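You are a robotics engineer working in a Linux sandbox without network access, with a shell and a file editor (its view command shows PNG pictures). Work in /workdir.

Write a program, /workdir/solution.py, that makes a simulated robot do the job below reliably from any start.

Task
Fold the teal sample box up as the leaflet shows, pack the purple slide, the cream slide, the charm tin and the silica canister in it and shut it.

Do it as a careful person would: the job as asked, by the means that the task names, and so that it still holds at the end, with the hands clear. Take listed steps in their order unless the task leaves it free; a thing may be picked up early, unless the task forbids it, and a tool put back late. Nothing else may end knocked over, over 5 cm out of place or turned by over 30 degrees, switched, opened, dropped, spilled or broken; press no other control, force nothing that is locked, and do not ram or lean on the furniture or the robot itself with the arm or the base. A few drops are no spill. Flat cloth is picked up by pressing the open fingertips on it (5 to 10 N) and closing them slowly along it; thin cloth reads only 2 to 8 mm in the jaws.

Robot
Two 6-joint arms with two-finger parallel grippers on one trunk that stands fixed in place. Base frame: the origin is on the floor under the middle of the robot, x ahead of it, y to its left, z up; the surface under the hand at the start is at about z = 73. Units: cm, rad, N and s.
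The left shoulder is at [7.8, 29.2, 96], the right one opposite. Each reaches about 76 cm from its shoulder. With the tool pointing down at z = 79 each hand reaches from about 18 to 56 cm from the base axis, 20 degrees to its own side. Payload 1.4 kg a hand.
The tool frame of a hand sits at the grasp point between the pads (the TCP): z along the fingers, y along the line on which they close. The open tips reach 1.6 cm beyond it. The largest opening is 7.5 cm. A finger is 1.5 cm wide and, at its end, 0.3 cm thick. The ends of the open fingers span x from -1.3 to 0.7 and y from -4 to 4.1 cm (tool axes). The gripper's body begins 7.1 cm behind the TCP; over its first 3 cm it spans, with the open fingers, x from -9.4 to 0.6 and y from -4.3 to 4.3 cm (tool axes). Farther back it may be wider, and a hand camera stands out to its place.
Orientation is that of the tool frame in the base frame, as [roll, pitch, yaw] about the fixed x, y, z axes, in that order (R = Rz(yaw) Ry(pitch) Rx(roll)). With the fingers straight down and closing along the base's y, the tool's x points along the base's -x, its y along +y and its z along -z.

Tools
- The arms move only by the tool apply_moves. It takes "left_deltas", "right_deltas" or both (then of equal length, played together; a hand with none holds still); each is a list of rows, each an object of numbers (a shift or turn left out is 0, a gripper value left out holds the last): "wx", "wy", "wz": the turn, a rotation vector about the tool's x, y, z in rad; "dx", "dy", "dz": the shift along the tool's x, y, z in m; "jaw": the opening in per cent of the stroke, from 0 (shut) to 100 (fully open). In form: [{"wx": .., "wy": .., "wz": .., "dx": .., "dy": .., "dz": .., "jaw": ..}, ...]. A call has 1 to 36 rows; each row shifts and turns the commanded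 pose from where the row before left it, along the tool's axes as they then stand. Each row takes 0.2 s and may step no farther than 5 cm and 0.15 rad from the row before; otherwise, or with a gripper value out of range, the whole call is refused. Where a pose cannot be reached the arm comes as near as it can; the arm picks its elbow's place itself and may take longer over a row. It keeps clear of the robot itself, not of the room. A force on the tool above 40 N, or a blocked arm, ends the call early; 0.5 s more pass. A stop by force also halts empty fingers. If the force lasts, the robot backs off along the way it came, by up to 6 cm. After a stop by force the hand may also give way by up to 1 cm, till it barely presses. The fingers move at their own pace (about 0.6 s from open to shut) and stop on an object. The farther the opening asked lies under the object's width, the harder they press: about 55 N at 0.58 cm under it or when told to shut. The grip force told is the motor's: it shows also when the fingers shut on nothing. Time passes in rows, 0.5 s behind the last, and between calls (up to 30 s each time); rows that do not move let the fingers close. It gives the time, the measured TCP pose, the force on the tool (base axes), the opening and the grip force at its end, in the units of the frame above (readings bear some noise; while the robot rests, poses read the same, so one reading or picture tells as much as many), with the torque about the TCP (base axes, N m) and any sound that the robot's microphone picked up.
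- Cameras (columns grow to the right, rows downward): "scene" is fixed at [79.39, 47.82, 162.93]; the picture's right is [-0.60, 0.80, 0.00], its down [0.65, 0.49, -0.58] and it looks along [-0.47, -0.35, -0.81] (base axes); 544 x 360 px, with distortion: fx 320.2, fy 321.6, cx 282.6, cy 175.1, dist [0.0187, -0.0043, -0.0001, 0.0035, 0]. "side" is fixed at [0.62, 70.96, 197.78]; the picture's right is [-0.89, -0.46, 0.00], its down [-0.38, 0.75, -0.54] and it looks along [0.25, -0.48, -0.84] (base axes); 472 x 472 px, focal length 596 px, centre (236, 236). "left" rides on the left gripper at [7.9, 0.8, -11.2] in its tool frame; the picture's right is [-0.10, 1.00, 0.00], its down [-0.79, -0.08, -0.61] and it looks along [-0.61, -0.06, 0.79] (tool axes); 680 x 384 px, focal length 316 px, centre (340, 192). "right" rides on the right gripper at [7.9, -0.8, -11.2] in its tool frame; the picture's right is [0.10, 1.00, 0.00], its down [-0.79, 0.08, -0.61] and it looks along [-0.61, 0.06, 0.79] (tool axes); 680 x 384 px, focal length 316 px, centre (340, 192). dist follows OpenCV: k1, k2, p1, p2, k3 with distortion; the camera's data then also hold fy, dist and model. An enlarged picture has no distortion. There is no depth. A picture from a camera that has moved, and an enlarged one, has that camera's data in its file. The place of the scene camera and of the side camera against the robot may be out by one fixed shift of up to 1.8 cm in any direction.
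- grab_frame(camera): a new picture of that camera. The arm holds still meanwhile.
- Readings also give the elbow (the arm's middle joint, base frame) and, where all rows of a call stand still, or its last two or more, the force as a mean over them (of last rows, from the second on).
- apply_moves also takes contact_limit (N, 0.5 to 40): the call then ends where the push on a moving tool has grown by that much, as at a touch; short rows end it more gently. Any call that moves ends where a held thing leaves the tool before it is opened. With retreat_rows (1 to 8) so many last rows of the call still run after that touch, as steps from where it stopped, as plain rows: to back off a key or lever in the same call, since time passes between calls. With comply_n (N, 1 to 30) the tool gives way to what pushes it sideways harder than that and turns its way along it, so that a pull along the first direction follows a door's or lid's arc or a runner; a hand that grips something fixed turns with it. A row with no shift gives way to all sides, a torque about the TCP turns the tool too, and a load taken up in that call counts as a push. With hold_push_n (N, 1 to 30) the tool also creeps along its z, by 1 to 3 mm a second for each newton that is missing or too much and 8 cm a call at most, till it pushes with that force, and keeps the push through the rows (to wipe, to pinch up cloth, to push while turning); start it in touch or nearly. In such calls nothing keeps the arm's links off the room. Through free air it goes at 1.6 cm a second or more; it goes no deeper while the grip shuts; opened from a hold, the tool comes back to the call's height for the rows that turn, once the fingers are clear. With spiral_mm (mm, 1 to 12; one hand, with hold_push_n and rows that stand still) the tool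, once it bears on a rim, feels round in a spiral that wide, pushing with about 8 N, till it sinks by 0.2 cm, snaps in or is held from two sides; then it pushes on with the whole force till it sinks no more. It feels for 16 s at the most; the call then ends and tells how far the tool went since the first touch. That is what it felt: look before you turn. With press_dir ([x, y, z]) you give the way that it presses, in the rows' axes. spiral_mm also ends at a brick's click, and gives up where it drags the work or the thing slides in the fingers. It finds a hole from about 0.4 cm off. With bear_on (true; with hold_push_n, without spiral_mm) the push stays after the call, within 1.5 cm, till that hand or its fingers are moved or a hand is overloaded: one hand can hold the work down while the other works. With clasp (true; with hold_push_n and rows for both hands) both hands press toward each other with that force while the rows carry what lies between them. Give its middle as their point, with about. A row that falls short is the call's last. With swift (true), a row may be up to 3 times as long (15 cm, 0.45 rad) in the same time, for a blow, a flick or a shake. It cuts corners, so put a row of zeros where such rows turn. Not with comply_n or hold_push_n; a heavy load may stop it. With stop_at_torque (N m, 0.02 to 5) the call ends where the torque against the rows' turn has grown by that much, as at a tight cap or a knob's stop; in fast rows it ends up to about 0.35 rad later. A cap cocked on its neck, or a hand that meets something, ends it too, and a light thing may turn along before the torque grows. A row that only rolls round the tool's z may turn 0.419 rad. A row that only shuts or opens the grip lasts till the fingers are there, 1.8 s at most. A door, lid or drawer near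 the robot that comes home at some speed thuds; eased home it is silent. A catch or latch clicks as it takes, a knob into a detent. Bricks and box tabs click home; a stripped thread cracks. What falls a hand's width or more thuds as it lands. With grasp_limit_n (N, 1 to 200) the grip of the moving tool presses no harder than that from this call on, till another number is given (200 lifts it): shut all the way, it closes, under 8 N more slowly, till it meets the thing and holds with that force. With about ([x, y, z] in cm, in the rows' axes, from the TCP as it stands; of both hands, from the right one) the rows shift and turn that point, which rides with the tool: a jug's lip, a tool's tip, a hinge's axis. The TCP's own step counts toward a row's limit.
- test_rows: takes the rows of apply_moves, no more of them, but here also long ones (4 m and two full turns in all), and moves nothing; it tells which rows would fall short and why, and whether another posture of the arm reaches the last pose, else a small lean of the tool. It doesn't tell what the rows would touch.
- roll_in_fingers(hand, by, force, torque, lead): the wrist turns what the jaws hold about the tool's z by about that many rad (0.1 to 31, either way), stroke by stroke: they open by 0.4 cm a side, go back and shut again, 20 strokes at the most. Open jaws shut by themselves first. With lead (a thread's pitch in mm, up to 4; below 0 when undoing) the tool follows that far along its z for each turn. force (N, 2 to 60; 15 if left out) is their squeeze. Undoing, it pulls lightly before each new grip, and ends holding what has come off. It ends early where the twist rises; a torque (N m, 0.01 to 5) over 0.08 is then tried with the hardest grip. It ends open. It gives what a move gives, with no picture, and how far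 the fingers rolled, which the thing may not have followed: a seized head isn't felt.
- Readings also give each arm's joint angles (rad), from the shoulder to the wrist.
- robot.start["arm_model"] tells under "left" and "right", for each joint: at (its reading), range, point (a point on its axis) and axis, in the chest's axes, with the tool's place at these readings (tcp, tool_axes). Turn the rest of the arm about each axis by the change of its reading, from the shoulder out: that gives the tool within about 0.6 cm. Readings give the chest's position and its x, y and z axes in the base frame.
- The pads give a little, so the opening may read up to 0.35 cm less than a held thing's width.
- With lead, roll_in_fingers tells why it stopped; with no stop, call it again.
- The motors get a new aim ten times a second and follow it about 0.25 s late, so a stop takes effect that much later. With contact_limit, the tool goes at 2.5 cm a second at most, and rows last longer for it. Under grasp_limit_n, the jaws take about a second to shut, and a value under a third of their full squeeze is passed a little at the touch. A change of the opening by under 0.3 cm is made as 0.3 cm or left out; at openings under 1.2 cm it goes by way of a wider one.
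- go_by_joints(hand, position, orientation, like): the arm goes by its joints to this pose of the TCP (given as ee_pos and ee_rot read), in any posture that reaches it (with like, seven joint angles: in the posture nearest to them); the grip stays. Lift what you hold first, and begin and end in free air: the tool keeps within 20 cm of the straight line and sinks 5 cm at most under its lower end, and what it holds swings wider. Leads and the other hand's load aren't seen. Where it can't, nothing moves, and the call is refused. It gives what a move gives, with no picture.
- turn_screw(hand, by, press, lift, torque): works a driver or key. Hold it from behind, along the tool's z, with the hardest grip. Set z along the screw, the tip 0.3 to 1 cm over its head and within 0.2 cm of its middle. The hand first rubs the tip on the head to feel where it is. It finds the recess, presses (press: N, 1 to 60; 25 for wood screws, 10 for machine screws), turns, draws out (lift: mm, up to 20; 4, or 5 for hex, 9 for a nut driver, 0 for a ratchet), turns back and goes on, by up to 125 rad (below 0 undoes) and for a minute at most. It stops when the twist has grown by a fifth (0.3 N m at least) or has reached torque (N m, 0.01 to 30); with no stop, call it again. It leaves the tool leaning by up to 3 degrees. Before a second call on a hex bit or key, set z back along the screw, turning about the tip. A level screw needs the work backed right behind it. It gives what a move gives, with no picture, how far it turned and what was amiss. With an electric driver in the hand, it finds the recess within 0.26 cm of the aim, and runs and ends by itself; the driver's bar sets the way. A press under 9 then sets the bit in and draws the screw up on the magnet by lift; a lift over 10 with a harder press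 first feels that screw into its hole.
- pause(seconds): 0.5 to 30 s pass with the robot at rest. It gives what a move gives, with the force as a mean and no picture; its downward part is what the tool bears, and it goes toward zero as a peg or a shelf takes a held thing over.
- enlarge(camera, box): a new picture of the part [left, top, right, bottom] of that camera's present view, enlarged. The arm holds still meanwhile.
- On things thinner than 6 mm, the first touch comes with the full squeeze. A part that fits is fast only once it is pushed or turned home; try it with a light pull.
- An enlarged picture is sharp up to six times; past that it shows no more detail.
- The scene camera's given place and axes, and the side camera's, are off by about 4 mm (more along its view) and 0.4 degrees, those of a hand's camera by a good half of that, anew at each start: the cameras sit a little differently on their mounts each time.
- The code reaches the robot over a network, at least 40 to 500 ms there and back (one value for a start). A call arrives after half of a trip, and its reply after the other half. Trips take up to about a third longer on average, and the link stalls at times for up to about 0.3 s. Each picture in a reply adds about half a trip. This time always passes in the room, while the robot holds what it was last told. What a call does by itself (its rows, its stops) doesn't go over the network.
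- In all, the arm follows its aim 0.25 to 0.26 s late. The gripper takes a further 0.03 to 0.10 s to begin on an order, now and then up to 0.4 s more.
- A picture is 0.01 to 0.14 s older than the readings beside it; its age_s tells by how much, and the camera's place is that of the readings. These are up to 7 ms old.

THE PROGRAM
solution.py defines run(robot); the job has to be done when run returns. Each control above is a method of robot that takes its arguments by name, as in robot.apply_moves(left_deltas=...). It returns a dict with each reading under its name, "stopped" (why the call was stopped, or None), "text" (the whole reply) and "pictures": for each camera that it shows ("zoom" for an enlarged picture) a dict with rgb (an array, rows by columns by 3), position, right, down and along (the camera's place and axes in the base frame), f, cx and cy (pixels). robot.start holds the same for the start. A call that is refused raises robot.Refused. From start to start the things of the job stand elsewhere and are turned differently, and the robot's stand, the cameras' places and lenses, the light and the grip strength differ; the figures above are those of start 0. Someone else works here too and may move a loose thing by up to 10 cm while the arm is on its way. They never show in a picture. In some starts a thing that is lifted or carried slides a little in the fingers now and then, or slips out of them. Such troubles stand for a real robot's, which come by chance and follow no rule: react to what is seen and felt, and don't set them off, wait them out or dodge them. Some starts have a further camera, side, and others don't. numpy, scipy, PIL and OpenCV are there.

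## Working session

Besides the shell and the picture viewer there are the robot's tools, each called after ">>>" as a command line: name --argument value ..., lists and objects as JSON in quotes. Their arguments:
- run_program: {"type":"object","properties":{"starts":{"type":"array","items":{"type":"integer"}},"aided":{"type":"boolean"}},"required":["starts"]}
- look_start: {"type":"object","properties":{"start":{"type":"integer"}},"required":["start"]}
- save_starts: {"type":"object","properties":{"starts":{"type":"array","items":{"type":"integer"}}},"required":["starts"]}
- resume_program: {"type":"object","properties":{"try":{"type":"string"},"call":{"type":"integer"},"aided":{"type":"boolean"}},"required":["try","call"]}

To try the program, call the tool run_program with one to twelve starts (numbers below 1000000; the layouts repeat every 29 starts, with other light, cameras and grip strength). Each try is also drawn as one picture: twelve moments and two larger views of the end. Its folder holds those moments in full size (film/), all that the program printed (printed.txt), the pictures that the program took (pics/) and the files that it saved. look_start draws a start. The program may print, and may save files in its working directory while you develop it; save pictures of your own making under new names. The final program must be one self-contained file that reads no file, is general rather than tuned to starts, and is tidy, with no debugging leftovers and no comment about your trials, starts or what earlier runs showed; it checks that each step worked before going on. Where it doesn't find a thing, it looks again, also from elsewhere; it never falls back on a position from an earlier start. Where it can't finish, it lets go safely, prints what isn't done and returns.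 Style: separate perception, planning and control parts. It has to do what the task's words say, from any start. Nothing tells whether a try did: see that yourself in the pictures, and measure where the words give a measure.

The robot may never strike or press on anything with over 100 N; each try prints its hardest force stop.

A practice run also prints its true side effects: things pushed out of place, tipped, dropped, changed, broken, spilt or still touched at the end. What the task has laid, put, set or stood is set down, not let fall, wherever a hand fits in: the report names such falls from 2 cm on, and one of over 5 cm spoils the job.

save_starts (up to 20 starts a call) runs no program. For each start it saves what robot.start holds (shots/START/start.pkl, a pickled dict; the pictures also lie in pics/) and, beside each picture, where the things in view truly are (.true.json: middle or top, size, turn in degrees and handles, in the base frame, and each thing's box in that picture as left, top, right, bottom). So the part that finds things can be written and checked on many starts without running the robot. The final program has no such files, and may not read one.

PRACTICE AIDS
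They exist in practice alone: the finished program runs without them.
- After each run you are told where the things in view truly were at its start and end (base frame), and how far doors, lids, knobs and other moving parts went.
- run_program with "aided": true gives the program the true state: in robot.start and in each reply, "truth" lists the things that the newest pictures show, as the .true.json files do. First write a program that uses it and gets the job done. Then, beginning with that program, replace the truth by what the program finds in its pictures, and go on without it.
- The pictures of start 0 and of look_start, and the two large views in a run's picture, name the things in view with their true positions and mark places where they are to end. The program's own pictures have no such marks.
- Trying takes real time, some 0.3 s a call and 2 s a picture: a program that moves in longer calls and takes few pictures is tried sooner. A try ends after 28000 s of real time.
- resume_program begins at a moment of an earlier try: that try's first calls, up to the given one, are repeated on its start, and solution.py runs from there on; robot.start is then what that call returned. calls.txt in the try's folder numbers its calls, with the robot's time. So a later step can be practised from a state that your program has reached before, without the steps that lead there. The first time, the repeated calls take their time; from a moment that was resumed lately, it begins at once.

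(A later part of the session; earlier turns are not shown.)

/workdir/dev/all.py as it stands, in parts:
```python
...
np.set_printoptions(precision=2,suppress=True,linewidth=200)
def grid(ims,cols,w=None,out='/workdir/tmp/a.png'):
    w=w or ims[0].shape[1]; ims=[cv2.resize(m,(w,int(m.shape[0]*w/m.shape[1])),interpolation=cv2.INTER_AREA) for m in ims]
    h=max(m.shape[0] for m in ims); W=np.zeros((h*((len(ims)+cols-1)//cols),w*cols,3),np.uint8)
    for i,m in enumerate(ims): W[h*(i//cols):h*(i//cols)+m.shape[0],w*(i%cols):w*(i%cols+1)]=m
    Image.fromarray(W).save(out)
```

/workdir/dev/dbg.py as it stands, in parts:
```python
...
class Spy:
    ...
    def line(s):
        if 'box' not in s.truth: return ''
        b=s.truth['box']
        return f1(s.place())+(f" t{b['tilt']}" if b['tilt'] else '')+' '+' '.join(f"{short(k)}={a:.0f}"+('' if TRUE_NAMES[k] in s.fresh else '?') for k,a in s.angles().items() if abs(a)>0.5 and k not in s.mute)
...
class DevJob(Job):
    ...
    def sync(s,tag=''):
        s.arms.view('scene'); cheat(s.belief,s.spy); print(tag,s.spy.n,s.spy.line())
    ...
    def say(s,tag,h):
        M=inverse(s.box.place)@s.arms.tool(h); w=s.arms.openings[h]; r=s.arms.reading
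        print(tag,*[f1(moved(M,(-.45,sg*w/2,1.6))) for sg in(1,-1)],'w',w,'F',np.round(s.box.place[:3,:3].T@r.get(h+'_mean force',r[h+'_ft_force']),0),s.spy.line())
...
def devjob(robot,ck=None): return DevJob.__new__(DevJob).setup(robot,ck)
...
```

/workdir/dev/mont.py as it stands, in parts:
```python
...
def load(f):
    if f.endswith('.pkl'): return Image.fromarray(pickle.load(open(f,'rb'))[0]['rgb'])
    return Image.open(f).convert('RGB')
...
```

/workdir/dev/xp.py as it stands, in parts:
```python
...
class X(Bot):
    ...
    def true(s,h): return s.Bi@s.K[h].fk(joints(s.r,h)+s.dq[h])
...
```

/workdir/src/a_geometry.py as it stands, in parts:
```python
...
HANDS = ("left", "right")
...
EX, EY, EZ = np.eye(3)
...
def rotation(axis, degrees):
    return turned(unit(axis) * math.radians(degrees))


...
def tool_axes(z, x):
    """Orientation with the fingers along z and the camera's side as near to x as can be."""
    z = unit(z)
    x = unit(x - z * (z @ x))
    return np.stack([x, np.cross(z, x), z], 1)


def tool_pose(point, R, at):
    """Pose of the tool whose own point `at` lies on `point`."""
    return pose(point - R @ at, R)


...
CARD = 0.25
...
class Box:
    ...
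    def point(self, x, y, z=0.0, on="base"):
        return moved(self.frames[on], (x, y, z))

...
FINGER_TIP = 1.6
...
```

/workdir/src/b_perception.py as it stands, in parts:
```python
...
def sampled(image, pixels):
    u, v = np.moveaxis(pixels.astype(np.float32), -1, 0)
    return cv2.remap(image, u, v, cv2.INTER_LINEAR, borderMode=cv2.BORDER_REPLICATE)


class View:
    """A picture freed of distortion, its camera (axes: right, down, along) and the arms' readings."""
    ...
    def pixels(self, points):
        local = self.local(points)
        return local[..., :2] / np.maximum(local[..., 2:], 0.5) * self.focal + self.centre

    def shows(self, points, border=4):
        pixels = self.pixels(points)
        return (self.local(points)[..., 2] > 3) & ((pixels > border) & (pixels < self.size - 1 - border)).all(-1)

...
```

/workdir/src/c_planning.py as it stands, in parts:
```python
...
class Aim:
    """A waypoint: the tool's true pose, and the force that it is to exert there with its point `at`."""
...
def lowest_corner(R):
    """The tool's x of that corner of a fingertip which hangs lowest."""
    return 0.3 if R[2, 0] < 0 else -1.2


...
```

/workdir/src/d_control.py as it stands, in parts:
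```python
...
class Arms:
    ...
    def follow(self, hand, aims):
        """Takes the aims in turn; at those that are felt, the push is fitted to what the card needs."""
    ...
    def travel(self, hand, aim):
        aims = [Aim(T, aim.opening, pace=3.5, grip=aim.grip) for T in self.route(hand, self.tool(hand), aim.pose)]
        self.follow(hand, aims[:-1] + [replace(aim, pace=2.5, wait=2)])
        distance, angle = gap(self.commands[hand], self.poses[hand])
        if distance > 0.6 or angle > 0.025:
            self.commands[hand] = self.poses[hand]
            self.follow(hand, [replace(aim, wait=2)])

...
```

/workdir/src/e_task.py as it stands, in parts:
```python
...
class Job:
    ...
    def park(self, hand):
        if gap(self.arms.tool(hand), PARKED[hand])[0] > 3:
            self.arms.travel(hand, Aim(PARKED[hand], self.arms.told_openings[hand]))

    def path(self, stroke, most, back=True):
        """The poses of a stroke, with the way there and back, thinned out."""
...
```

```bash
cd /workdir && cat src/b_perception.py; cat dev/y1.py dev/y2.py mk.sh dev/lg.py; ls runs | tail -20; ls start0/pics
```

```text
# ======================================================================================================
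# Perception: pictures
# ======================================================================================================

def sampled(image, pixels):
    u, v = np.moveaxis(pixels.astype(np.float32), -1, 0)
    return cv2.remap(image, u, v, cv2.INTER_LINEAR, borderMode=cv2.BORDER_REPLICATE)


class View:
    """A picture freed of distortion, its camera (axes: right, down, along) and the arms' readings."""

    def __init__(self, camera, picture, joints, openings):
        self.camera, self.joints, self.openings = camera, dict(joints), dict(openings)
        self.rgb, self.focal = picture["rgb"], picture["f"]
        self.centre = np.array([picture["cx"], picture["cy"]]) - 0.5
        if "dist" in picture:
            lens, ideal = (np.array([[self.focal, 0, self.centre[0]], [0, fy, self.centre[1]], [0, 0, 1]])
                           for fy in (picture["fy"], self.focal))
            self.rgb = cv2.undistort(self.rgb, lens, np.array(picture["dist"], float), None, ideal)
        axes = Rotation.from_matrix(np.stack([picture[key] for key in ("right", "down", "along")], 1))
        self.told = self.pose = pose(picture["position"], axes.as_matrix())
        self.size = np.array(self.rgb.shape[1::-1])
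        red, green, blue = np.moveaxis(cv2.GaussianBlur(self.rgb.astype(np.float32), (0, 0), 0.7), -1, 0)
        self.teal = np.minimum(green, 1.15 * blue) - red
        self.hidden = self.blank_mask()

    def blank_mask(self):
        return np.zeros(self.rgb.shape[:2], np.uint8)

    def local(self, points):
        return moved(inverse(self.pose), points)

    def pixels(self, points):
        local = self.local(points)
        return local[..., :2] / np.maximum(local[..., 2:], 0.5) * self.focal + self.centre

    def shows(self, points, border=4):
        pixels = self.pixels(points)
        return (self.local(points)[..., 2] > 3) & ((pixels > border) & (pixels < self.size - 1 - border)).all(-1)

    def on_level(self, pixels, z):
        """Where the rays through these pixels meet a level plane."""
        slopes = (np.asarray(pixels, float) - self.centre) / self.focal
        rays = slopes @ self.pose[:3, :2].T + self.pose[:3, 2]
        return self.pose[:3, 3] + rays * (z - self.pose[2, 3]) / rays[..., 2:]

    def paint(self, mask, corners, value=1):
        """Fills a polygon in space, as far as it lies before the camera."""
        local, kept = self.local(corners), []
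        for a, b in zip(local, np.roll(local, -1, 0)):
            if a[2] >= 1:
                kept.append(a)
            if (a[2] >= 1) != (b[2] >= 1):
                kept.append(a + (b - a) * (1 - a[2]) / (b[2] - a[2]))
        if len(kept) > 2:
            kept = np.array(kept)
            pixels = kept[:, :2] / kept[:, 2:] * self.focal + self.centre
            cv2.fillPoly(mask, [np.round(pixels * 8).astype(np.int32)], value, cv2.LINE_8, 3)

    def hide(self, points):
        """Marks the hull of these points as hiding what lies behind."""
        points = points[self.local(points)[:, 2] > 0.7]
        if len(points) > 2:
            cv2.fillConvexPoly(self.hidden, cv2.convexHull(self.pixels(points).astype(np.int32)), 1)


def finger_corners(opening, side):
    return np.array([(x, side * (opening / 2 + y), z) for x, y, z in (
        (0.4, -0.1, 1.7), (-1.3, -0.1, 1.7), (0.4, 0.4, 1.7), (-1.3, 0.4, 1.7), (0.6, -0.1, -7),
        (0.6, 2.7, -6), (0.6, 2.7, -8), (-9, 2.7, -7), (-9, -0.1, -7))])


PALM_CORNERS = np.array(list(itertools.product((0.8, -9.4), (-5.5, 5.5), (-6.6, -10))), float)
BALL = unit([p for p in itertools.product((-1, 0, 1), repeat=3) if any(p)])


def hide_arms(view, belief):
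    view.hidden[:] = 0
    for hand, arm in belief.arms.items():
        tool, joints, _ = arm.chain(belief.actual(hand, view.joints[hand]))
        for side in (1, -1):
            view.hide(moved(tool, finger_corners(view.openings[hand], side)))
        view.hide(moved(tool, PALM_CORNERS))
        if hand != view.camera:
            links = [*joints[1:5], moved(tool, (-4.4, 0, -10)), moved(tool, (8.5, 0, -12.5))]
            for a, b, radius in zip(links, links[1:], (6, 6, 5.5, 5.5, 4)):
                view.hide(np.vstack([a + radius * BALL, b + radius * BALL]))
    view.hidden = cv2.dilate(view.hidden, np.ones((7, 7), np.uint8))


# ======================================================================================================
# Perception: the edges of the box
# ======================================================================================================

def rim_samples():
    rims = [edge_samples(panel.outline, 0.5) for panel in PANELS.values()]
    owners = np.concatenate([np.full(len(points), i) for i, (points, _) in enumerate(rims)])
    return *map(np.vstack, zip(*rims)), owners


RIM_POINTS, RIM_DIRECTIONS, RIM_OWNERS = rim_samples()
MOVED_BY = np.array([[crease in creases_under(name) for crease in CREASES] for name in PANELS])


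@dataclass
class Edges:
    """Points of the box's outline in a picture, with their panels and their outward normals (pixels)."""
    points: np.ndarray
    owners: np.ndarray
    normals: np.ndarray


def outline(view, box):
    mask = view.blank_mask()
    points, along, outward = np.zeros((3, len(RIM_POINTS), 3))
    for i, (name, panel) in enumerate(PANELS.items()):
        frame, own = box.frames[name], RIM_OWNERS == i
        face = CARD if moved(inverse(frame), view.pose[:3, 3])[2] > CARD / 2 else 0
        view.paint(mask, moved(frame, lifted(panel.outline, face)))
        points[own] = moved(frame, lifted(RIM_POINTS[own], face))
        along[own] = RIM_DIRECTIONS[own] @ frame[:3, :2].T
        outward[own] = np.cross(along[own], frame[:3, 2])
    pixels = view.pixels(points)
    normals = unit((view.pixels(points + 0.05 * along) - pixels)[:, ::-1] * (1, -1) + 1e-9)
    normals *= np.sign(((view.pixels(points + 0.05 * outward) - pixels) * normals).sum(1))[:, None]
    across = sampled(mask, pixels[:, None] + normals[:, None] * np.array([-2.5, 2, 3.5, 5])[:, None])
    kept = view.shows(points) & (across[:, 0] > 0) & ~across[:, 1:].any(1)
    kept &= sampled(view.hidden, pixels[None])[0] == 0
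    return Edges(points[kept], RIM_OWNERS[kept], normals[kept])


def edge_offsets(view, edges, reach):
    """How far out (pixels) the step from teal to something else lies at each point, and if there is one."""
    steps = np.arange(-reach - 3, reach + 3.01, 0.5)
    pixels = view.pixels(edges.points)[:, None] + edges.normals[:, None] * steps[:, None]
    teal, hidden = sampled(view.teal, pixels), sampled(view.hidden, pixels) > 0
    inner, outer, steps = teal[:, :-8], teal[:, 8:], steps[4:-4]
    drop = np.where((inner > 12) & (outer < 0.5 * inner) & ~hidden[:, 8:], teal[:, 2:-6] - teal[:, 6:-2], 0)
    best = np.argmax(drop * (1 - 0.5 * abs(steps) / reach), 1).clip(1, len(steps) - 2)
    a, b, c = (drop[np.arange(len(best)), best + k] for k in (-1, 0, 1))
    return steps[best] + 0.5 * np.clip(0.5 * (a - c) / np.minimum(a - 2 * b + c, -1e-6), -1, 1), b > 8


# ======================================================================================================
# Perception: one Kalman filter for the errors of arms and cameras and for the state of the box
# ======================================================================================================

PLAY = np.radians([0.12, 0.15, 0.15, 0.3, 0.3, 0.3])
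PLAY_RANGE = 0.8


class Belief:
    """Holds each joint's fixed offset and its changing play, the cameras' mounts, and the box."""

    def __init__(self, start):
        self.arms = {hand: Kinematics(start, hand) for hand in HANDS}
        spreads = {"place": (50, 50, 90), "creases": [0.3] * len(CREASES)}
        for hand in HANDS:
            spreads[hand, "offset"] = np.radians([1.2, 1.5, 1.7, 2.2, 2, 2])
            spreads[hand, "play"] = PLAY
            spreads[hand, "mount"] = [0.2] * 3 + [0.005] * 3
        for camera in ("scene", "side"):
            spreads[camera, "mount"] = [1.0] * 3 + [0.008] * 3
        ends = np.cumsum([len(spread) for spread in spreads.values()])
        self.slots = {key: slice(end - len(spreads[key]), end) for key, end in zip(spreads, ends)}
        self.mean = np.zeros(ends[-1])
        self.cov = np.diag(np.concatenate(list(spreads.values())) ** 2)
        self.last_joints = {hand: np.zeros(6) for hand in HANDS}

    def __getitem__(self, key):
        return self.mean[self.slots[key]]

    @property
    def box(self):
        return Box(flat_pose(*self["place"]), dict(zip(CREASES, self["creases"])))

    def nearness(self, hand, joints):
        """How much of the play that was seen last still holds at these joints."""
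        distance = np.linalg.norm(joints - self.last_joints[hand], axis=-1, keepdims=True)
        return np.exp(-(distance / PLAY_RANGE) ** 2)

    def joint_errors(self, hand, joints):
        return self[hand, "offset"] + self[hand, "play"] * self.nearness(hand, joints) + self.arms[hand].sag(joints)

    def actual(self, hand, joints):
        return joints + self.joint_errors(hand, joints)

    def forget(self, index, spread, value=None):
        """Sets entries anew, with no tie to what was known."""
        index = np.atleast_1d(np.arange(len(self.mean))[index])
        self.cov[index] = self.cov[:, index] = 0
        self.cov[index, index] = np.square(spread)
        if value is not None:
            self.mean[index] = value

    def expect(self, angles, spread):
        for name, angle in angles.items():
            self.forget(self.slots["creases"].start + CREASES.index(name), spread, angle)

    def loosen(self, key, spread):
        slot = self.slots[key]
        self.cov[slot, slot] += np.diag(np.square(spread))

    def carry_play(self, hand, joints):
        slot, kept = self.slots[hand, "play"], self.nearness(hand, joints)[0]
        self.mean[slot] *= kept
        self.cov[slot] *= kept
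        self.cov[:, slot] *= kept
        self.loosen((hand, "play"), PLAY * math.sqrt(1.05 - kept ** 2))
        self.last_joints[hand] = joints

    def locate(self, view):
        """Sets the view's camera pose; returns how it shifts and turns with each entry of the state."""
        name, slopes = view.camera, np.zeros((6, len(self.mean)))
        mount = self[name, "mount"]
        view.pose = view.told @ pose(mount[:3], turned(mount[3:]))
        if name in HANDS:
            arm, joints = self.arms[name], self.actual(name, view.joints[name])
            view.pose = arm.tool(joints) @ inverse(arm.tool(view.joints[name])) @ view.pose
            for part in ("offset", "play"):
                slopes[:, self.slots[name, part]] = arm.jacobian(joints, view.pose[:3, 3])
        slopes[:, self.slots[name, "mount"]] = np.kron(np.eye(2), view.pose[:3, :3])
        return slopes

    def edge_slopes(self, view, box, edges, camera_slopes):
        """How each edge point moves along its normal with each entry of the state."""
        local, points = view.local(edges.points), edges.points
        depthwise = -(edges.normals * local[:, :2]).sum(1) / local[:, 2]
        gradient = (np.c_[edges.normals, depthwise] * view.focal / local[:, 2:]) @ view.pose[:3, :3].T
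        slopes = -np.c_[gradient, np.cross(points - view.pose[:3, 3], gradient)] @ camera_slopes

        def turning(point, axis):
            return np.radians(np.cross(points - point, gradient) @ axis)

        slopes[:, self.slots["place"]] = np.c_[gradient[:, :2], turning(box.place[:3, 3], EZ)]
        folds = np.stack([turning(*box.crease(name)) for name in CREASES], 1)
        slopes[:, self.slots["creases"]] = folds * MOVED_BY[edges.owners]
        return slopes

    def fit(self, views, guess, reaches):
        """Iterated update from a first guess; returns mean, covariance and the share of edges that fit."""
        prior, root = self.mean, np.linalg.cholesky(self.cov + 1e-12 * np.eye(len(self.mean)))
        whitened = np.linalg.solve(root, guess - prior)
        information, share = np.eye(len(prior)), 0.0
        for reach in reaches:
            self.mean = prior + root @ whitened
            box, slopes, offsets, total = self.box, [], [], 0
            for view in views:
                camera_slopes = self.locate(view)
                edges = outline(view, box)
                if len(edges.points):
                    offset, found = edge_offsets(view, edges, reach)
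                    slopes.append(self.edge_slopes(view, box, edges, camera_slopes)[found] @ root)
                    offsets.append(offset[found])
                    total += len(offset)
            if not total:
                break
            slopes, offsets, step = np.vstack(slopes), np.concatenate(offsets), 0 * whitened
            for scale in max(0.5, reach / 5) * np.array([2, 2, 1, 1, 1, 1]):
                weights = 1 / (12 * (scale ** 2 + (offsets - slopes @ step) ** 2))
                information = slopes.T @ (slopes * weights[:, None]) + np.eye(len(prior))
                step = np.linalg.solve(information, slopes.T @ (weights * offsets) - whitened)
            whitened = whitened + step
            share = (abs(offsets - slopes @ step) < 1.2).sum() / total
        self.mean = prior
        return prior + root @ whitened, root @ np.linalg.solve(information, root.T), share

    def update(self, view):
        if view.camera in HANDS:
            self.carry_play(view.camera, view.joints[view.camera])
        self.locate(view)
        hide_arms(view, self)
        mean, cov, share = self.fit([view], self.mean, (30, 20, 12, 8, 5, 3, 3))
        if share > 0.6:
            self.mean, self.cov = mean, cov
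        self.locate(view)
        return share
SP=[(x,y) for x in(-5,0,5) for y in(11,16,21)]
MUTE|={*FRONT,'side+','side-','front ear+','front ear-'}
def run(robot):
    j=devjob(robot,'/workdir/runs/053_start4/ck_locked.pkl')
    for n,end in(('wing+',172),('wing-',172),('flap',0)):
        st=j.make(lifting_strokes(j.box,n,(-1,0,1))); print(desc(st,j.box)); j.look(st.hand); j.sync()
        if end:
            st,ho=j.make_held(sweeping_strokes(j.box,n,(-1,0,1),end,depth=1.4),SP); print(desc(st,j.box),'|',desc(ho,j.box)); j.sync()
        j.ck(n)
def run(robot):
    j=devjob(robot,'/workdir/runs/053_start4/ck_locked.pkl'); h='right'; arm=j.belief.arms[h]
    for p,z,rate in(((50,-44,73),(0,0,-1),1),((50,-44,73),(.45,0,-1),1),((50,-44,73),(0,-.5,-1),1),((34,-44,73),(0,0,-1),1),((50,-44,73),(.45,0,-1),5)):
        R=tool_axes(z,-EX); A=lambda up,f,**k: Aim(tool_pose(np.array(p)+up*EZ,R,TIP),0,None,-f*EZ,TIP,**k)
        j.arms.travel(h,A(4,0)); j.arms.follow(h,[A(0,2,wait=2)])
        global MOST_LAG; MOST_LAG=9
        for f in range(6,39,2*rate if rate==1 else 8):
            q0=j.arms.joints[h]; cmd=commanded_joints(j.belief,h,[A(0,f)])[0][0]
            try: j.arms.follow(h,[A(0,f,wait=1,pace=1.0 if rate==1 else 2.5)])
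            except Stopped as e:
                print(p,z,'f',f,str(e)[:60],'lag',f2(cmd-q0),f2(gap(arm.tool(cmd),arm.tool(q0))),'last',last); break
            last=f2(cmd-j.arms.joints[h])
        else: print(p,z,'no stop',last,f1(j.arms.reading[h+'_ft_force']))
        j.arms.follow(h,[A(0,0,pace=2),A(5,0,pace=2)])
#!/bin/bash
cd /workdir; cat src/[a-z]_*.py ${1:+dev/dbg.py} "$@" > solution.py; python3 -m py_compile solution.py
import sys,re
# compact view of a run's log: lg.py RUN FIRST LAST
import glob
d=sorted(glob.glob(f'/workdir/runs/{int(sys.argv[1]):03d}_*'))[0] if sys.argv[1].isdigit() else sys.argv[1]
a,b=int(sys.argv[2]),int(sys.argv[3]); n=0; out=[]
for l in open(d+'/log.txt'):
    m=re.match(r'(\d+) (\w+)',l)
    if m:
        n=int(m.group(1)); l=re.sub(r"apply_moves \['(l|r)\w+'(.*?)\] None \[\]",r'\1',l.strip())
        if a<=n<=b: out.append(l)
    elif a<=n<=b and out:
        if 'gap' in l:
            h=out[-1].split()[1][0]; p=[x.strip() for x in l.split('|') if x.strip()[0]==h]; out[-1]+=' '+(p[0][2:] if p else '')
        else: out[-1]+=' '+l.strip()
print('\n'.join(o[:230] for o in out))
036_start4
037_start4
038_start4
039_start4
040_start4
041_start4
042_start4
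043_start4
044_start4
045_start4
046_start4
047_start4
048_start4
049_start4
050_start4
051_start4
052_start4
053_start4
054_start4
055_start4
000_left.json
000_left.png
000_right.json
000_right.png
000_scene.json
000_scene.png
000_side.json
000_side.png
```

View /workdir/start0/pics/000_scene.png

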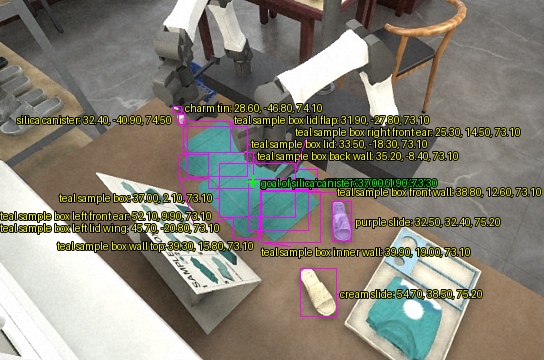

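```bash
cd /workdir && ls shots/0 shots/0/pics && python3 - <<'E'
import json,glob
for s in range(29):
    T={}
    for f in glob.glob(f'shots/{s}/pics/*.true.json'):
        d=json.load(open(f))
        for t in (d if isinstance(d,list) else d.get('things',d.get('truth'))): T[t['name']]=t
    def p(n):
        if n not in T: return '      -      '
        t=T[n]; c=t.get('centre') or t.get('middle'); return f"({c[0]:3.0f},{c[1]:3.0f},{t.get('yaw',0):4.0f})"
    if s==0: print(list(T)); print(T['purple slide'])
    print(s,*[p(n) for n in ('teal sample box','purple slide','cream slide','charm tin','silica canister')], [ (n[:8],[round(x) for x in T[n]['centre'][:2]]) for n in T if 'leaf' in n], 'side' if glob.glob(f'shots/{s}/pics/*side.png') else '')
E
```

```text
shots/0:
pics
start.pkl

shots/0/pics:
000_left.json
000_left.png
000_left.true.json
000_right.json
000_right.png
000_right.true.json
000_scene.json
000_scene.png
000_scene.true.json
000_side.json
000_side.png
000_side.true.json
['teal sample box', 'purple slide', 'teal sample box inside', 'cream slide', 'charm tin', 'silica canister', 'teal sample box front wall', 'teal sample box lid', 'teal sample box wall top', 'teal sample box inner wall', 'teal sample box lid flap', 'teal sample box back wall', 'teal sample box left lid wing', 'teal sample box right front ear', 'teal sample box right lid wing', 'teal sample box left front ear']
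{'name': 'purple slide', 'centre': [32.5, 32.4, 75.2], 'size': [5.3, 13.4, 4.4], 'yaw': -51.0, 'tilt': 0, 'foot_top_z': [73.0, 77.4], 'box': [529, 0, 611, 36]}
0 ( 37,  2, 170) ( 32, 32, -51) ( 55, 38, -23) ( 29,-47, -79) ( 32,-41, -26) [] side
1 ( 41,  5, 161) ( 39, 36, -84) ( 63, 37, -53) ( 32,-32,  32) ( 56,-42,-149) [] side
2 ( 41,  3, 144) ( 34, 33,-147) ( 54, 34,  83) ( 46,-38,-114) ( 41,-39,-165) [] side
3 ( 34,-11,  26) ( 32, 28,  69) ( 52, 25, -46) ( 25,-34, 148) ( 43,-41,  19) [] side
4 ( 41,  6,-179) ( 29, 45,-108) ( 52, 45,  34) ( 27,-26,  13) ( 43,-37,  57) [] side
5 ( 44, -3, 166) ( 30, 23,-172) ( 51, 32,-149) ( 54,-52, -57) ( 42,-45,  54) [] side
6 ( 47,  8,-162) ( 39, 40, 136) ( 63, 40,-146) ( 48,-36, 135) ( 34,-19, 144) [] side
7 ( 52,  8, 160) ( 67, 48, -82) ( 45, 39, 104) ( 68,-30, -22) ( 55,-36,-144) [] side
8 ( 46, -3,-170) ( 39, 29, 152) ( 70, 30, -18) ( 34,-37,-136) ( 55,-44,  54) [] side
9 ( 50, 12, 172) ( 38, 38, -16) ( 56, 45,  -7) ( 54,-27, 125) ( 32,-27, 161) [] side
10 ( 49,  5, 149) ( 50, 50, 180) ( 69, 48, 176) ( 50,-29, 100) ( 57,-26,  60) [] side
11 ( 50, 10, 158) ( 47, 49,  26) ( 71, 46,-132) ( 67, -7, 130) ( 73,-11, -54) [] side
12 ( 43,-16,-164) ( 49, 26, -54) ( 63, 20,  -8) ( 53,-53,-174) ( 32,-40,-109) [] side
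13 ( 43,  0, 146) ( 30, 49, 136) ( 51, 32, -83) ( 56,-22, -85) ( 42,-40,  38) [] side
14 ( 45,  4,-144) ( 49, 43,-153) ( 61, 32,-168) ( 50,-34,-116) ( 44,-32, -48) [] side
15 ( 43, -6, 143) ( 40, 36, 128) ( 58, 33, -10) ( 49,-48,-167) ( 50,-36,-135) [] side
16 ( 43, -5, 166) ( 46, 32, -62) ( 59, 22, -84) ( 50,-43,  24) ( 36,-48, 172) [] side
17 ( 45, 16, 146) ( 45, 52, -22) ( 69, 39, 110) ( 34,-21, 167) ( 51,-26,  97) [] side
18 ( 50, -9, -17) ( 35, 34,-167) ( 46, 30, 161) ( 58,-43,-103) ( 48,-43, -82) [] side
19 ( 49, 12,-172) ( 40, 42, 119) ( 65, 37, -34) ( 62,-25, -92) ( 47,-27, -43) [] side
20 ( 50,  6, 153) ( 42, 38, -64) ( 63, 42,   7) ( 34,-34,  11) ( 46,-41,   7) [] side
21 ( 45, -2,-175) ( 35, 26,  13) ( 51, 40, 122) ( 42,-44, 103) ( 39,-39, -12) [] side
22 ( 32, 10,   6) ( 30, 54, 112) ( 53, 50, 173) ( 45,-24,-149) ( 51,-33,-132) [] side
23 ( 43, -4, 168) ( 38, 28,  36) ( 57, 30,  48) ( 42,-46, 133) ( 68,-43,  55) [] side
24 ( 50,-12, 162) ( 41, 22,  32) ( 75, 26, 168) ( 41,-54, -27) ( 33,-47, -21) [] side
25 ( 35, 13,-159) ( 30, 44,-106) ( 48, 43,-171) ( 33,-34, 122) ( 44,-30,  10) [] side
26 ( 44, -6, 160) ( 34, 39, -11) ( 60, 36, -11) ( 52,-47,-110) ( 58,-25, -54) [] side
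27 ( 46, -3, 176) ( 39, 28,   3) ( 67, 31,-107) ( 48,-53, -51) ( 49,-46,   2) [] side
28 ( 49,  6, 162) ( 73, 24, 136) ( 74, 37,  87) ( 49,-32, -10) ( 62,-36,  97) [] side
```

```bash
cd /workdir && cat dev/all.py && cat > tmp/top.py <<'E'
import sys,pickle,glob; sys.path.insert(0,'/workdir')
exec(''.join(open(f).read() for f in sorted(glob.glob('/workdir/src/[a-z]_*.py'))))
ims=[]
for s in map(int,sys.argv[2:]):
    st=pickle.load(open(f'/workdir/shots/{s}/start.pkl','rb'))
    v=View(sys.argv[1],st['pictures'][sys.argv[1]],{},{})
    k=3; X,Y=np.meshgrid(np.arange(100,0,-1/k),np.arange(80,-70,-1/k),indexing='ij')
    P=np.stack([X,Y,0*X+73],-1); im=sampled(v.rgb,v.pixels(P)); im[~v.shows(P,0)]=0
    for x in range(10,100,10): cv2.line(im,(0,(100-x)*k),(450,(100-x)*k),(255,255,0) if x%50==0 else (90,90,90),1); cv2.putText(im,str(x),(0,(100-x)*k),0,.35,(255,255,0))
    cv2.line(im,(240,0),(240,300),(255,255,0),1); cv2.putText(im,str(s),(400,20),0,.7,(255,0,0),2); ims.append(im)
while len(ims)%3: ims.append(0*ims[0])
cv2.imwrite('/workdir/tmp/a.png',np.vstack([np.hstack(ims[i:i+3]) for i in range(0,len(ims),3)])[...,::-1])
E
python3 tmp/top.py side 0 3 22 25 4 1 7 11 24; for s in $(seq 29 39); do ls shots/$s/pics | grep -c side; done | xargs
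```

```text
import sys
for _f in('base','kin','model','see'): exec(open(f'/workdir/dev/{_f}.py').read())
np.set_printoptions(precision=2,suppress=True,linewidth=200)
def grid(ims,cols,w=None,out='/workdir/tmp/a.png'):
    w=w or ims[0].shape[1]; ims=[cv2.resize(m,(w,int(m.shape[0]*w/m.shape[1])),interpolation=cv2.INTER_AREA) for m in ims]
    h=max(m.shape[0] for m in ims); W=np.zeros((h*((len(ims)+cols-1)//cols),w*cols,3),np.uint8)
    for i,m in enumerate(ims): W[h*(i//cols):h*(i//cols)+m.shape[0],w*(i%cols):w*(i%cols+1)]=m
    Image.fromarray(W).save(out)
3 3 3 3 3 3 3 3 3 3 3
```

View /workdir/tmp/a.png

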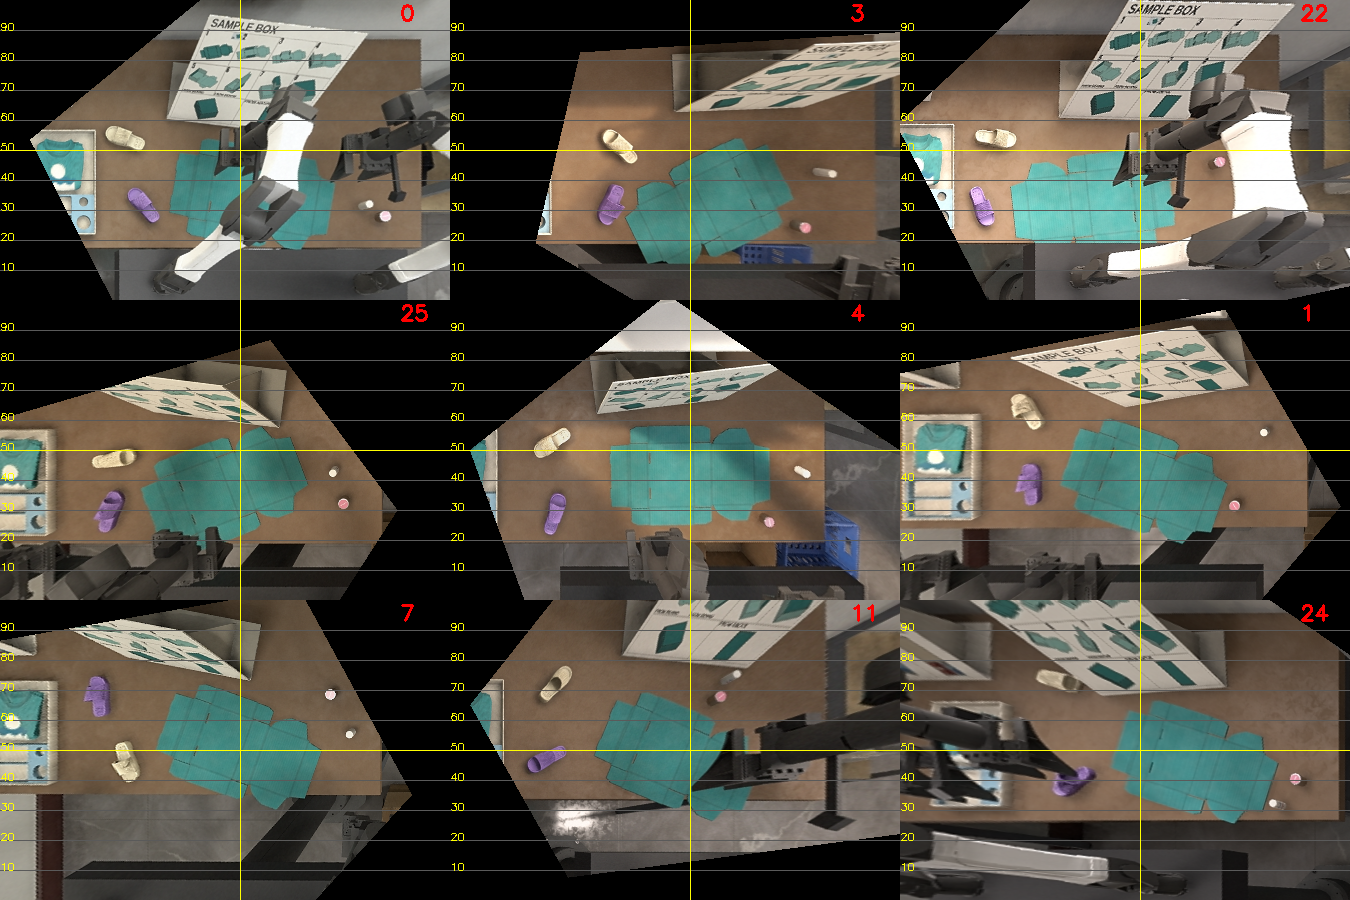

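```bash
cd /workdir && cat > dev/y1.py <<'E'
def run(robot):
    j=devjob(robot,'/workdir/runs/023_start4/ck_cal.pkl')
    for h in HANDS: j.park(h)
    j.sync()
    def drag(h,spot,by,press,turn=0,lean=0):
        box=j.box; R=tool_axes(-EZ+EX*lean,-EX); tip=np.array([lowest_corner(R),0,FINGER_TIP]); p=box.point(*spot,CARD)
        A=lambda d,up,f,t=0,**k: Aim(tool_pose(p+d+up*EZ,rotation(EZ,t)@R,tip),7,box,f,tip,**k); z=np.zeros(3); by=np.array([*by,0.])
        j.arms.travel(h,A(z,6,z)); j.arms.follow(h,[A(z,.5,z,pace=2),A(z,0,-press*EZ,wait=1)]); j.sync(); j.say('down',h)
        fr=0.5*press*by/max(1e-6,np.linalg.norm(by))
        j.arms.follow(h,[A(z,0,-press*EZ+fr),A(by,0,-press*EZ+fr,turn,wait=1)]); j.sync(); j.say('moved',h)
        j.arms.follow(h,[A(by,0,-press*EZ,turn),A(by,0,z,turn),A(by,6,z,turn,pace=2)]); j.sync()
    drag('right',(0,0),(4,0),12)
    drag('right',(0,0),(-4,-3),8)
    drag('right',(0,0),(0,0),12,20)
    drag('right',(0,30),(5,0),8,0)
E
./mk.sh dev/y1.py
```

```text
(no output)
```

>>> resume_program --try "023_start4" --call 19 --aided true

```text
start 4: the program ran to its end; ended at 96 s after 30 calls; force stops 0; side effects: none; picture: runs/056_start4/film.png
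truly, at the start (base frame, cm): teal sample box middle [41.2, 5.8, 73.1], turned -179.0 degrees; purple slide middle [29.1, 44.7, 75.2], turned -108.0 degrees; teal sample box inside top [41.2, 5.6, 73.3], turned -179.0 degrees; cream slide middle [52.5, 45.4, 75.2], turned 34.0 degrees; charm tin middle [26.9, -25.5, 74.1], turned 13.0 degrees; silica canister middle [43.0, -36.8, 74.5], turned 57.0 degrees; teal sample box inner wall middle [41.0, 22.9, 73.1], turned to -0.0 degrees (shut 90.0, open 0.0); teal sample box right front ear middle [27.5, 15.8, 73.1], turned to -0.0 degrees (shut 90.0, open 0.0); teal sample box wall top middle [41.0, 19.7, 73.1], turned to -0.0 degrees (shut 90.0, open 0.0); teal sample box front wall middle [41.1, 16.4, 73.1], turned to -0.0 degrees (shut 90.0, open 0.0); teal sample box right side middle [27.6, 5.6, 73.1], turned to 0.0 degrees (shut 90.0, open 0.0); teal sample box right back ear middle [27.8, -4.7, 73.1], turned to 0.0 degrees (shut 90.0, open 0.0); teal sample box right lid wing middle [29.1, -15.5, 73.1], turned to 0.0 degrees (shut 90.0, open 0.0); teal sample box left front ear middle [54.7, 16.2, 73.1], turned to -0.0 degrees (shut 90.0, open 0.0); teal sample box back wall middle [41.4, -4.8, 73.1], turned to -0.0 degrees (shut 90.0, open 0.0); teal sample box lid middle [41.5, -14.9, 73.1], turned to -0.0 degrees (shut 90.0, open 0.0)
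truly, at the end (base frame, cm): teal sample box middle [43.7, 3.9, 73.2], turned -171.0 degrees; purple slide middle [29.1, 44.7, 75.2], turned -108.0 degrees; teal sample box inside top [43.7, 3.7, 73.3], turned -171.0 degrees; cream slide middle [52.5, 45.4, 75.2], turned 34.0 degrees; charm tin middle [26.9, -25.5, 74.1], turned 13.0 degrees; silica canister middle [43.0, -36.8, 74.5], turned 57.0 degrees; teal sample box lid flap middle [48.4, -26.1, 73.2], turned to 0.1 degrees (shut 90.0, open 0.0); teal sample box lid middle [46.9, -16.6, 73.1], turned to 0.0 degrees (shut 90.0, open 0.0); teal sample box right lid wing middle [34.7, -18.9, 73.2], turned to 0.1 degrees (shut 90.0, open 0.0); teal sample box left lid wing middle [59.3, -15.0, 73.2], turned to 0.2 degrees (shut 90.0, open 0.0); teal sample box back wall middle [45.4, -6.6, 73.2], turned to -0.0 degrees (shut 90.0, open 0.0); teal sample box right back ear middle [31.9, -8.4, 73.2], turned to 0.2 degrees (shut 90.0, open 0.0); teal sample box left back ear middle [58.7, -4.2, 73.2], turned to 0.2 degrees (shut 90.0, open 0.0); teal sample box inner wall middle [41.0, 20.8, 73.2], turned to 0.0 degrees (shut 90.0, open 0.0); teal sample box wall top middle [41.6, 17.6, 73.2], turned to 0.0 degrees (shut 90.0, open 0.0); teal sample box right side middle [30.3, 1.7, 73.2], turned to 0.1 degrees (shut 90.0, open 0.0)
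truly, parts that move: teal sample box inner wall turns from 90 (shut) to 0 (open) degrees: -0 at the start, -0 to -0 on the way, 0 at the end; teal sample box right front ear turns from 90 (shut) to 0 (open) degrees: -0 at the start, -0 to -0 on the way, 0 at the end; teal sample box wall top turns from 90 (shut) to 0 (open) degrees: -0 at the start, -0 to -0 on the way, 0 at the end; teal sample box front wall turns from 90 (shut) to 0 (open) degrees: -0 at the start, -0 to 0.1 on the way, 0 at the end; teal sample box right side turns from 90 (shut) to 0 (open) degrees: 0 at the start, 0 to 0.2 on the way, 0.1 at the end; teal sample box right back ear turns from 90 (shut) to 0 (open) degrees: 0 at the start, 0 to 0.2 on the way, 0.2 at the end; teal sample box right lid wing turns from 90 (shut) to 0 (open) degrees: 0 at the start, 0 to 0.1 on the way, 0.1 at the end; teal sample box left front ear turns from 90 (shut) to 0 (open) degrees: -0 at the start, -0 to -0 on the way, 0 at the end
 21 [41.2 5.8 -179.0] 
 24 [41.2 5.8 -179.0] 
down [1.0 -3.2 -0.1] [1.1 3.8 -0.1] w 6.99 F [ 1.  2. 11.] [41.2 5.8 -179.0] 
 26 [44.1 5.4 180.0] 
moved [0.2 -3.1 -0.0] [0.3 3.9 -0.1] w 6.98 F [ 4. -3. 12.] [44.1 5.4 180.0] 
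 28 [44.1 5.3 180.0] 
 31 [44.1 5.3 180.0] 
down [1.4 -2.6 -0.1] [1.4 4.3 -0.0] w 6.99 F [1. 3. 8.] [44.1 5.3 180.0] 
 33 [41.1 3.4 -179.0] 
moved [2.1 -1.9 -0.0] [2.3 5.1 0.0] w 7.01 F [-3. -1.  8.] [41.1 3.4 -179.0] 
 35 [41.0 3.4 -179.0] 
 38 [41.0 3.4 -179.0] 
down [1.0 -3.1 -0.2] [1.1 3.9 -0.1] w 6.99 F [ 1.  3. 11.] [41.0 3.4 -179.0] 
 40 [41.0 3.4 -179.0] 
moved [1.9 -2.9 -0.1] [-0.1 3.9 -0.1] w 7.01 F [-0.  0. 11.] [41.0 3.4 -179.0] 
 42 [41.1 3.4 -179.0] 
 45 [41.1 3.4 -179.0] 
down [1.0 26.5 -0.0] [1.1 33.5 -0.1] w 7.01 F [-0.  0.  6.] [41.1 3.4 -179.0] 
 47 [43.8 3.9 -171.0] 
moved [0.7 26.7 -0.0] [1.7 33.7 -0.1] w 7.01 F [ 3. -0.  5.] [43.8 3.9 -171.0] 
 49 [43.7 3.9 -171.0]
```

```bash
cd /workdir && cat runs/055_start4/printed.txt | cut -c1-250; grep -h -B2 -A1 "blocked" runs/0[2-5]*/log.txt | cut -c1-200 | grep -v "^--" | tail -60
```

```text
   call 323 stopped in row 2 (right hand): the arm was blocked (hand on something outside); the commanded pose is now the measured one []
(50, -44, 73) (0, 0, -1) f 34 stopped in row 2 (right hand): the arm was blocked (hand on  lag [0.00 0.19 0.08 -0.15 0.04 -0.00] [10.88 0.13] last [0.00 0.18 0.07 -0.14 0.04 -0.00]
   call 341 stopped in row 3 (right hand): the arm was blocked (hand on something outside); the commanded pose is now the measured one []
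(50, -44, 73) (0.45, 0, -1) f 32 stopped in row 3 (right hand): the arm was blocked (hand on  lag [0.00 0.18 0.11 0.16 -0.02 -0.00] [15.46 0.45] last [0.00 0.17 0.10 0.15 -0.02 -0.00]
   call 360 stopped in row 1 (right hand): the arm was blocked (hand on something outside); the commanded pose is now the measured one []
(50, -44, 73) (0, -0.5, -1) f 34 stopped in row 1 (right hand): the arm was blocked (hand on  lag [0.00 0.18 0.09 -0.12 0.31 0.06] [13.05 0.34] last [0.00 0.17 0.09 -0.11 0.29 0.06]
(34, -44, 73) (0, 0, -1) no stop [-0.00 0.13 0.06 -0.17 0.06 0.00] [1.3 -1.5 38.0]
   call 389 stopped in row 3 (right hand): the arm was blocked (hand on something outside); the commanded pose is now the measured one []
(50, -44, 73) (0.45, 0, -1) f 38 stopped in row 3 (right hand): the arm was blocked (hand on  lag [0.00 0.22 0.12 0.21 -0.03 -0.00] [18.39 0.55] last [0.00 0.17 0.09 0.16 -0.02 -0.00]
   look left 0.75
42 apply_moves ['left_deltas'] None [] [41.3 5.8 -179.0] s+=72 fe+=-1 be+=-1?
43 apply_moves ['left_deltas', 'grasp_limit_n'] stopped in row 28 (left hand): the arm was blocked (hand on something outside); the commanded pose is now the measured one [] [41.4 5.8 -179.0] s+=71 s-
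51 apply_moves ['left_deltas'] None [] [41.4 5.8 -179.0] s+=71 s-=28 fe+=-1 be+=-1?
      l gap 12.7 21d F[2.7 0.0 17.3] w6.14 | r gap 0.2 0d F[1.8 -0.5 -0.5] w7.5
52 apply_moves ['left_deltas'] stopped in row 5 (left hand): the arm was blocked (hand on something outside); the commanded pose is now the measured one [] [41.3 5.8 -179.0] s+=71 s-=10 fe+=-1 be+=-1?
      l gap 16.7 30d F[1.1 -1.5 -0.5] w3.01 | r gap 0.2 0d F[1.4 0.1 0.7] w7.5
47 apply_moves ['left_deltas'] None [] [41.4 5.8 -179.0] s+=71 s-=30 fe+=-1 be+=-1?
      l gap 12.3 21d F[3.2 -0.8 16.6] w6.37 | r gap 0.2 0d F[1.5 -1.0 -0.1] w7.5
48 apply_moves ['left_deltas'] stopped in row 6 (left hand): the arm was blocked (hand on something outside); the commanded pose is now the measured one [] [41.3 5.9 -179.0] s+=71 s-=9 fe+=-1 be+=-1?
      l gap 14.3 26d F[0.9 0.2 0.0] w2.58 | r gap 0.2 0d F[-1.4 -1.3 0.7] w7.5
72 apply_moves ['right_deltas'] None [] [40.5 5.8 -177.0] s+=71? s-=57 fe+=-1 be+=-1
      l gap 0.1 3d F[1.0 0.1 0.2] w7.5 | r gap 6.8 6d F[-4.0 -0.3 17.4] w6.59
73 apply_moves ['right_deltas', 'grasp_limit_n'] stopped in row 26 (right hand): the arm was blocked (hand on something outside); the commanded pose is now the measured one [] [40.5 5.7 -177.0] s+=71?
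      l gap 0.1 3d F[-0.2 -0.1 0.6] w7.5 | r gap 13.9 25d F[0.9 0.6 -0.4] w0.96
103 apply_moves ['right_deltas', 'grasp_limit_n'] None [] [41.0 5.6 -179.0] s+=81? s-=79 fe+=-1 be+=-1 w-=2
      l gap 0.0 1d F[0.0 0.1 -0.6] w7.5 | r gap 6.8 6d F[-1.0 0.4 18.7] w6.58
104 apply_moves ['right_deltas', 'grasp_limit_n'] stopped in row 19 (right hand): the arm was blocked; the commanded pose is now the measured one [] [41.0 5.7 -179.0] s+=81? s-=79 fe+=-1 be+=-1 w-=15
      l gap 0.1 1d F[0.8 0.8 0.1] w7.5 | r gap 11.9 22d F[-1.3 -1.4 0.3] w4.45
297 apply_moves ['left_deltas'] None ['heard: click, click'] [41.2 5.7 -178.0] front=90 top=80 inner=100 s+=90 s-=90? fe+=90 fe-=90 be+=79 be-=75
      l gap 7.3 5d F[-2.4 0.0 31.2] w0.9 | r gap 0.0 0d F[0.0 0.3 0.1] w5.95
298 apply_moves ['left_deltas'] stopped in row 5 (left hand): the arm was blocked; the commanded pose is now the measured one [] [41.1 5.7 -178.0] front=90 top=81 inner=99 s+=90 s-=90? fe+=90 fe-=90 b
      l gap 9.7 5d F[-4.6 1.4 37.6] w0.9 | r gap 0.1 0d F[-0.3 0.0 -0.0] w5.95
343 apply_moves ['right_deltas', 'grasp_limit_n'] None [] [41.2 5.5 -178.0] be+=79 be-=75 w+=95 w-=8
      l gap 0.3 1d F[0.9 -0.3 0.1] w6.0 | r gap 5.6 5d F[-3.0 -0.9 14.2] w6.56
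344 apply_moves ['right_deltas', 'grasp_limit_n'] stopped in row 36 (right hand): the arm was blocked (hand on something outside); the commanded pose is now the measured one [] [41.0 5.6 -178.0] be+=7
      l gap 0.4 1d F[1.1 -0.0 0.2] w6.0 | r gap 10.1 18d F[3.0 0.8 9.4] w4.51
322 apply_moves ['right_deltas'] None [] [41.1 5.6 -178.0] front=90 top=84 inner=96 s+=90 s-=90 fe+=90? fe-=90? be+=79? be-=75?
      l gap 0.3 0d F[0.5 -0.3 -0.8] w2.0 | r gap 10.2 7d F[0.3 0.3 31.9] w0.0
323 apply_moves ['right_deltas'] stopped in row 2 (right hand): the arm was blocked (hand on something outside); the commanded pose is now the measured one [] [41.1 5.6 -178.0] front=90 top=84 inner=9
      l gap 0.3 1d F[-0.3 -0.2 0.5] w2.0 | r gap 11.9 7d F[1.8 -0.2 1.1] w0.0
340 apply_moves ['right_deltas'] None [] [41.1 5.6 -178.0] front=90 top=84 inner=96 s+=90 s-=90 fe+=90? fe-=90? be+=79? be-=75?
      l gap 0.0 0d F[0.8 -0.5 0.6] w2.0 | r gap 14.4 24d F[0.6 -1.0 33.7] w0.0
341 apply_moves ['right_deltas'] stopped in row 3 (right hand): the arm was blocked (hand on something outside); the commanded pose is now the measured one [] [41.1 5.6 -178.0] front=90 top=84 inner=9
      l gap 0.0 0d F[-0.9 -0.6 -0.8] w2.0 | r gap 16.9 28d F[0.4 -1.1 6.0] w0.0
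359 apply_moves ['right_deltas'] None [] [41.1 5.6 -178.0] front=90 top=84 inner=96 s+=90 s-=90? fe+=90? fe-=90? be+=79? be-=75
      l gap 0.0 0d F[-0.4 0.0 0.1] w2.0 | r gap 12.2 18d F[1.0 -1.2 32.5] w0.0
360 apply_moves ['right_deltas'] stopped in row 1 (right hand): the arm was blocked (hand on something outside); the commanded pose is now the measured one [] [41.1 5.6 -178.0] front=90 top=84 inner=9
      l gap 0.0 0d F[-0.2 0.4 0.2] w2.0 | r gap 14.5 22d F[1.6 0.2 1.6] w0.0
388 apply_moves ['right_deltas'] None [] [41.1 5.6 -178.0] front=90 top=84 inner=96 s+=90 s-=90 fe+=90? fe-=90? be+=79? be-=75?
      l gap 0.0 0d F[-1.0 0.4 -0.2] w2.0 | r gap 14.4 24d F[2.1 -1.3 33.1] w0.0
389 apply_moves ['right_deltas'] stopped in row 3 (right hand): the arm was blocked (hand on something outside); the commanded pose is now the measured one [] [41.1 5.6 -178.0] front=90 top=84 inner=9
      l gap 0.0 0d F[-0.9 0.0 0.6] w2.0 | r gap 19.8 34d F[-0.6 -1.2 6.5] w0.0
```

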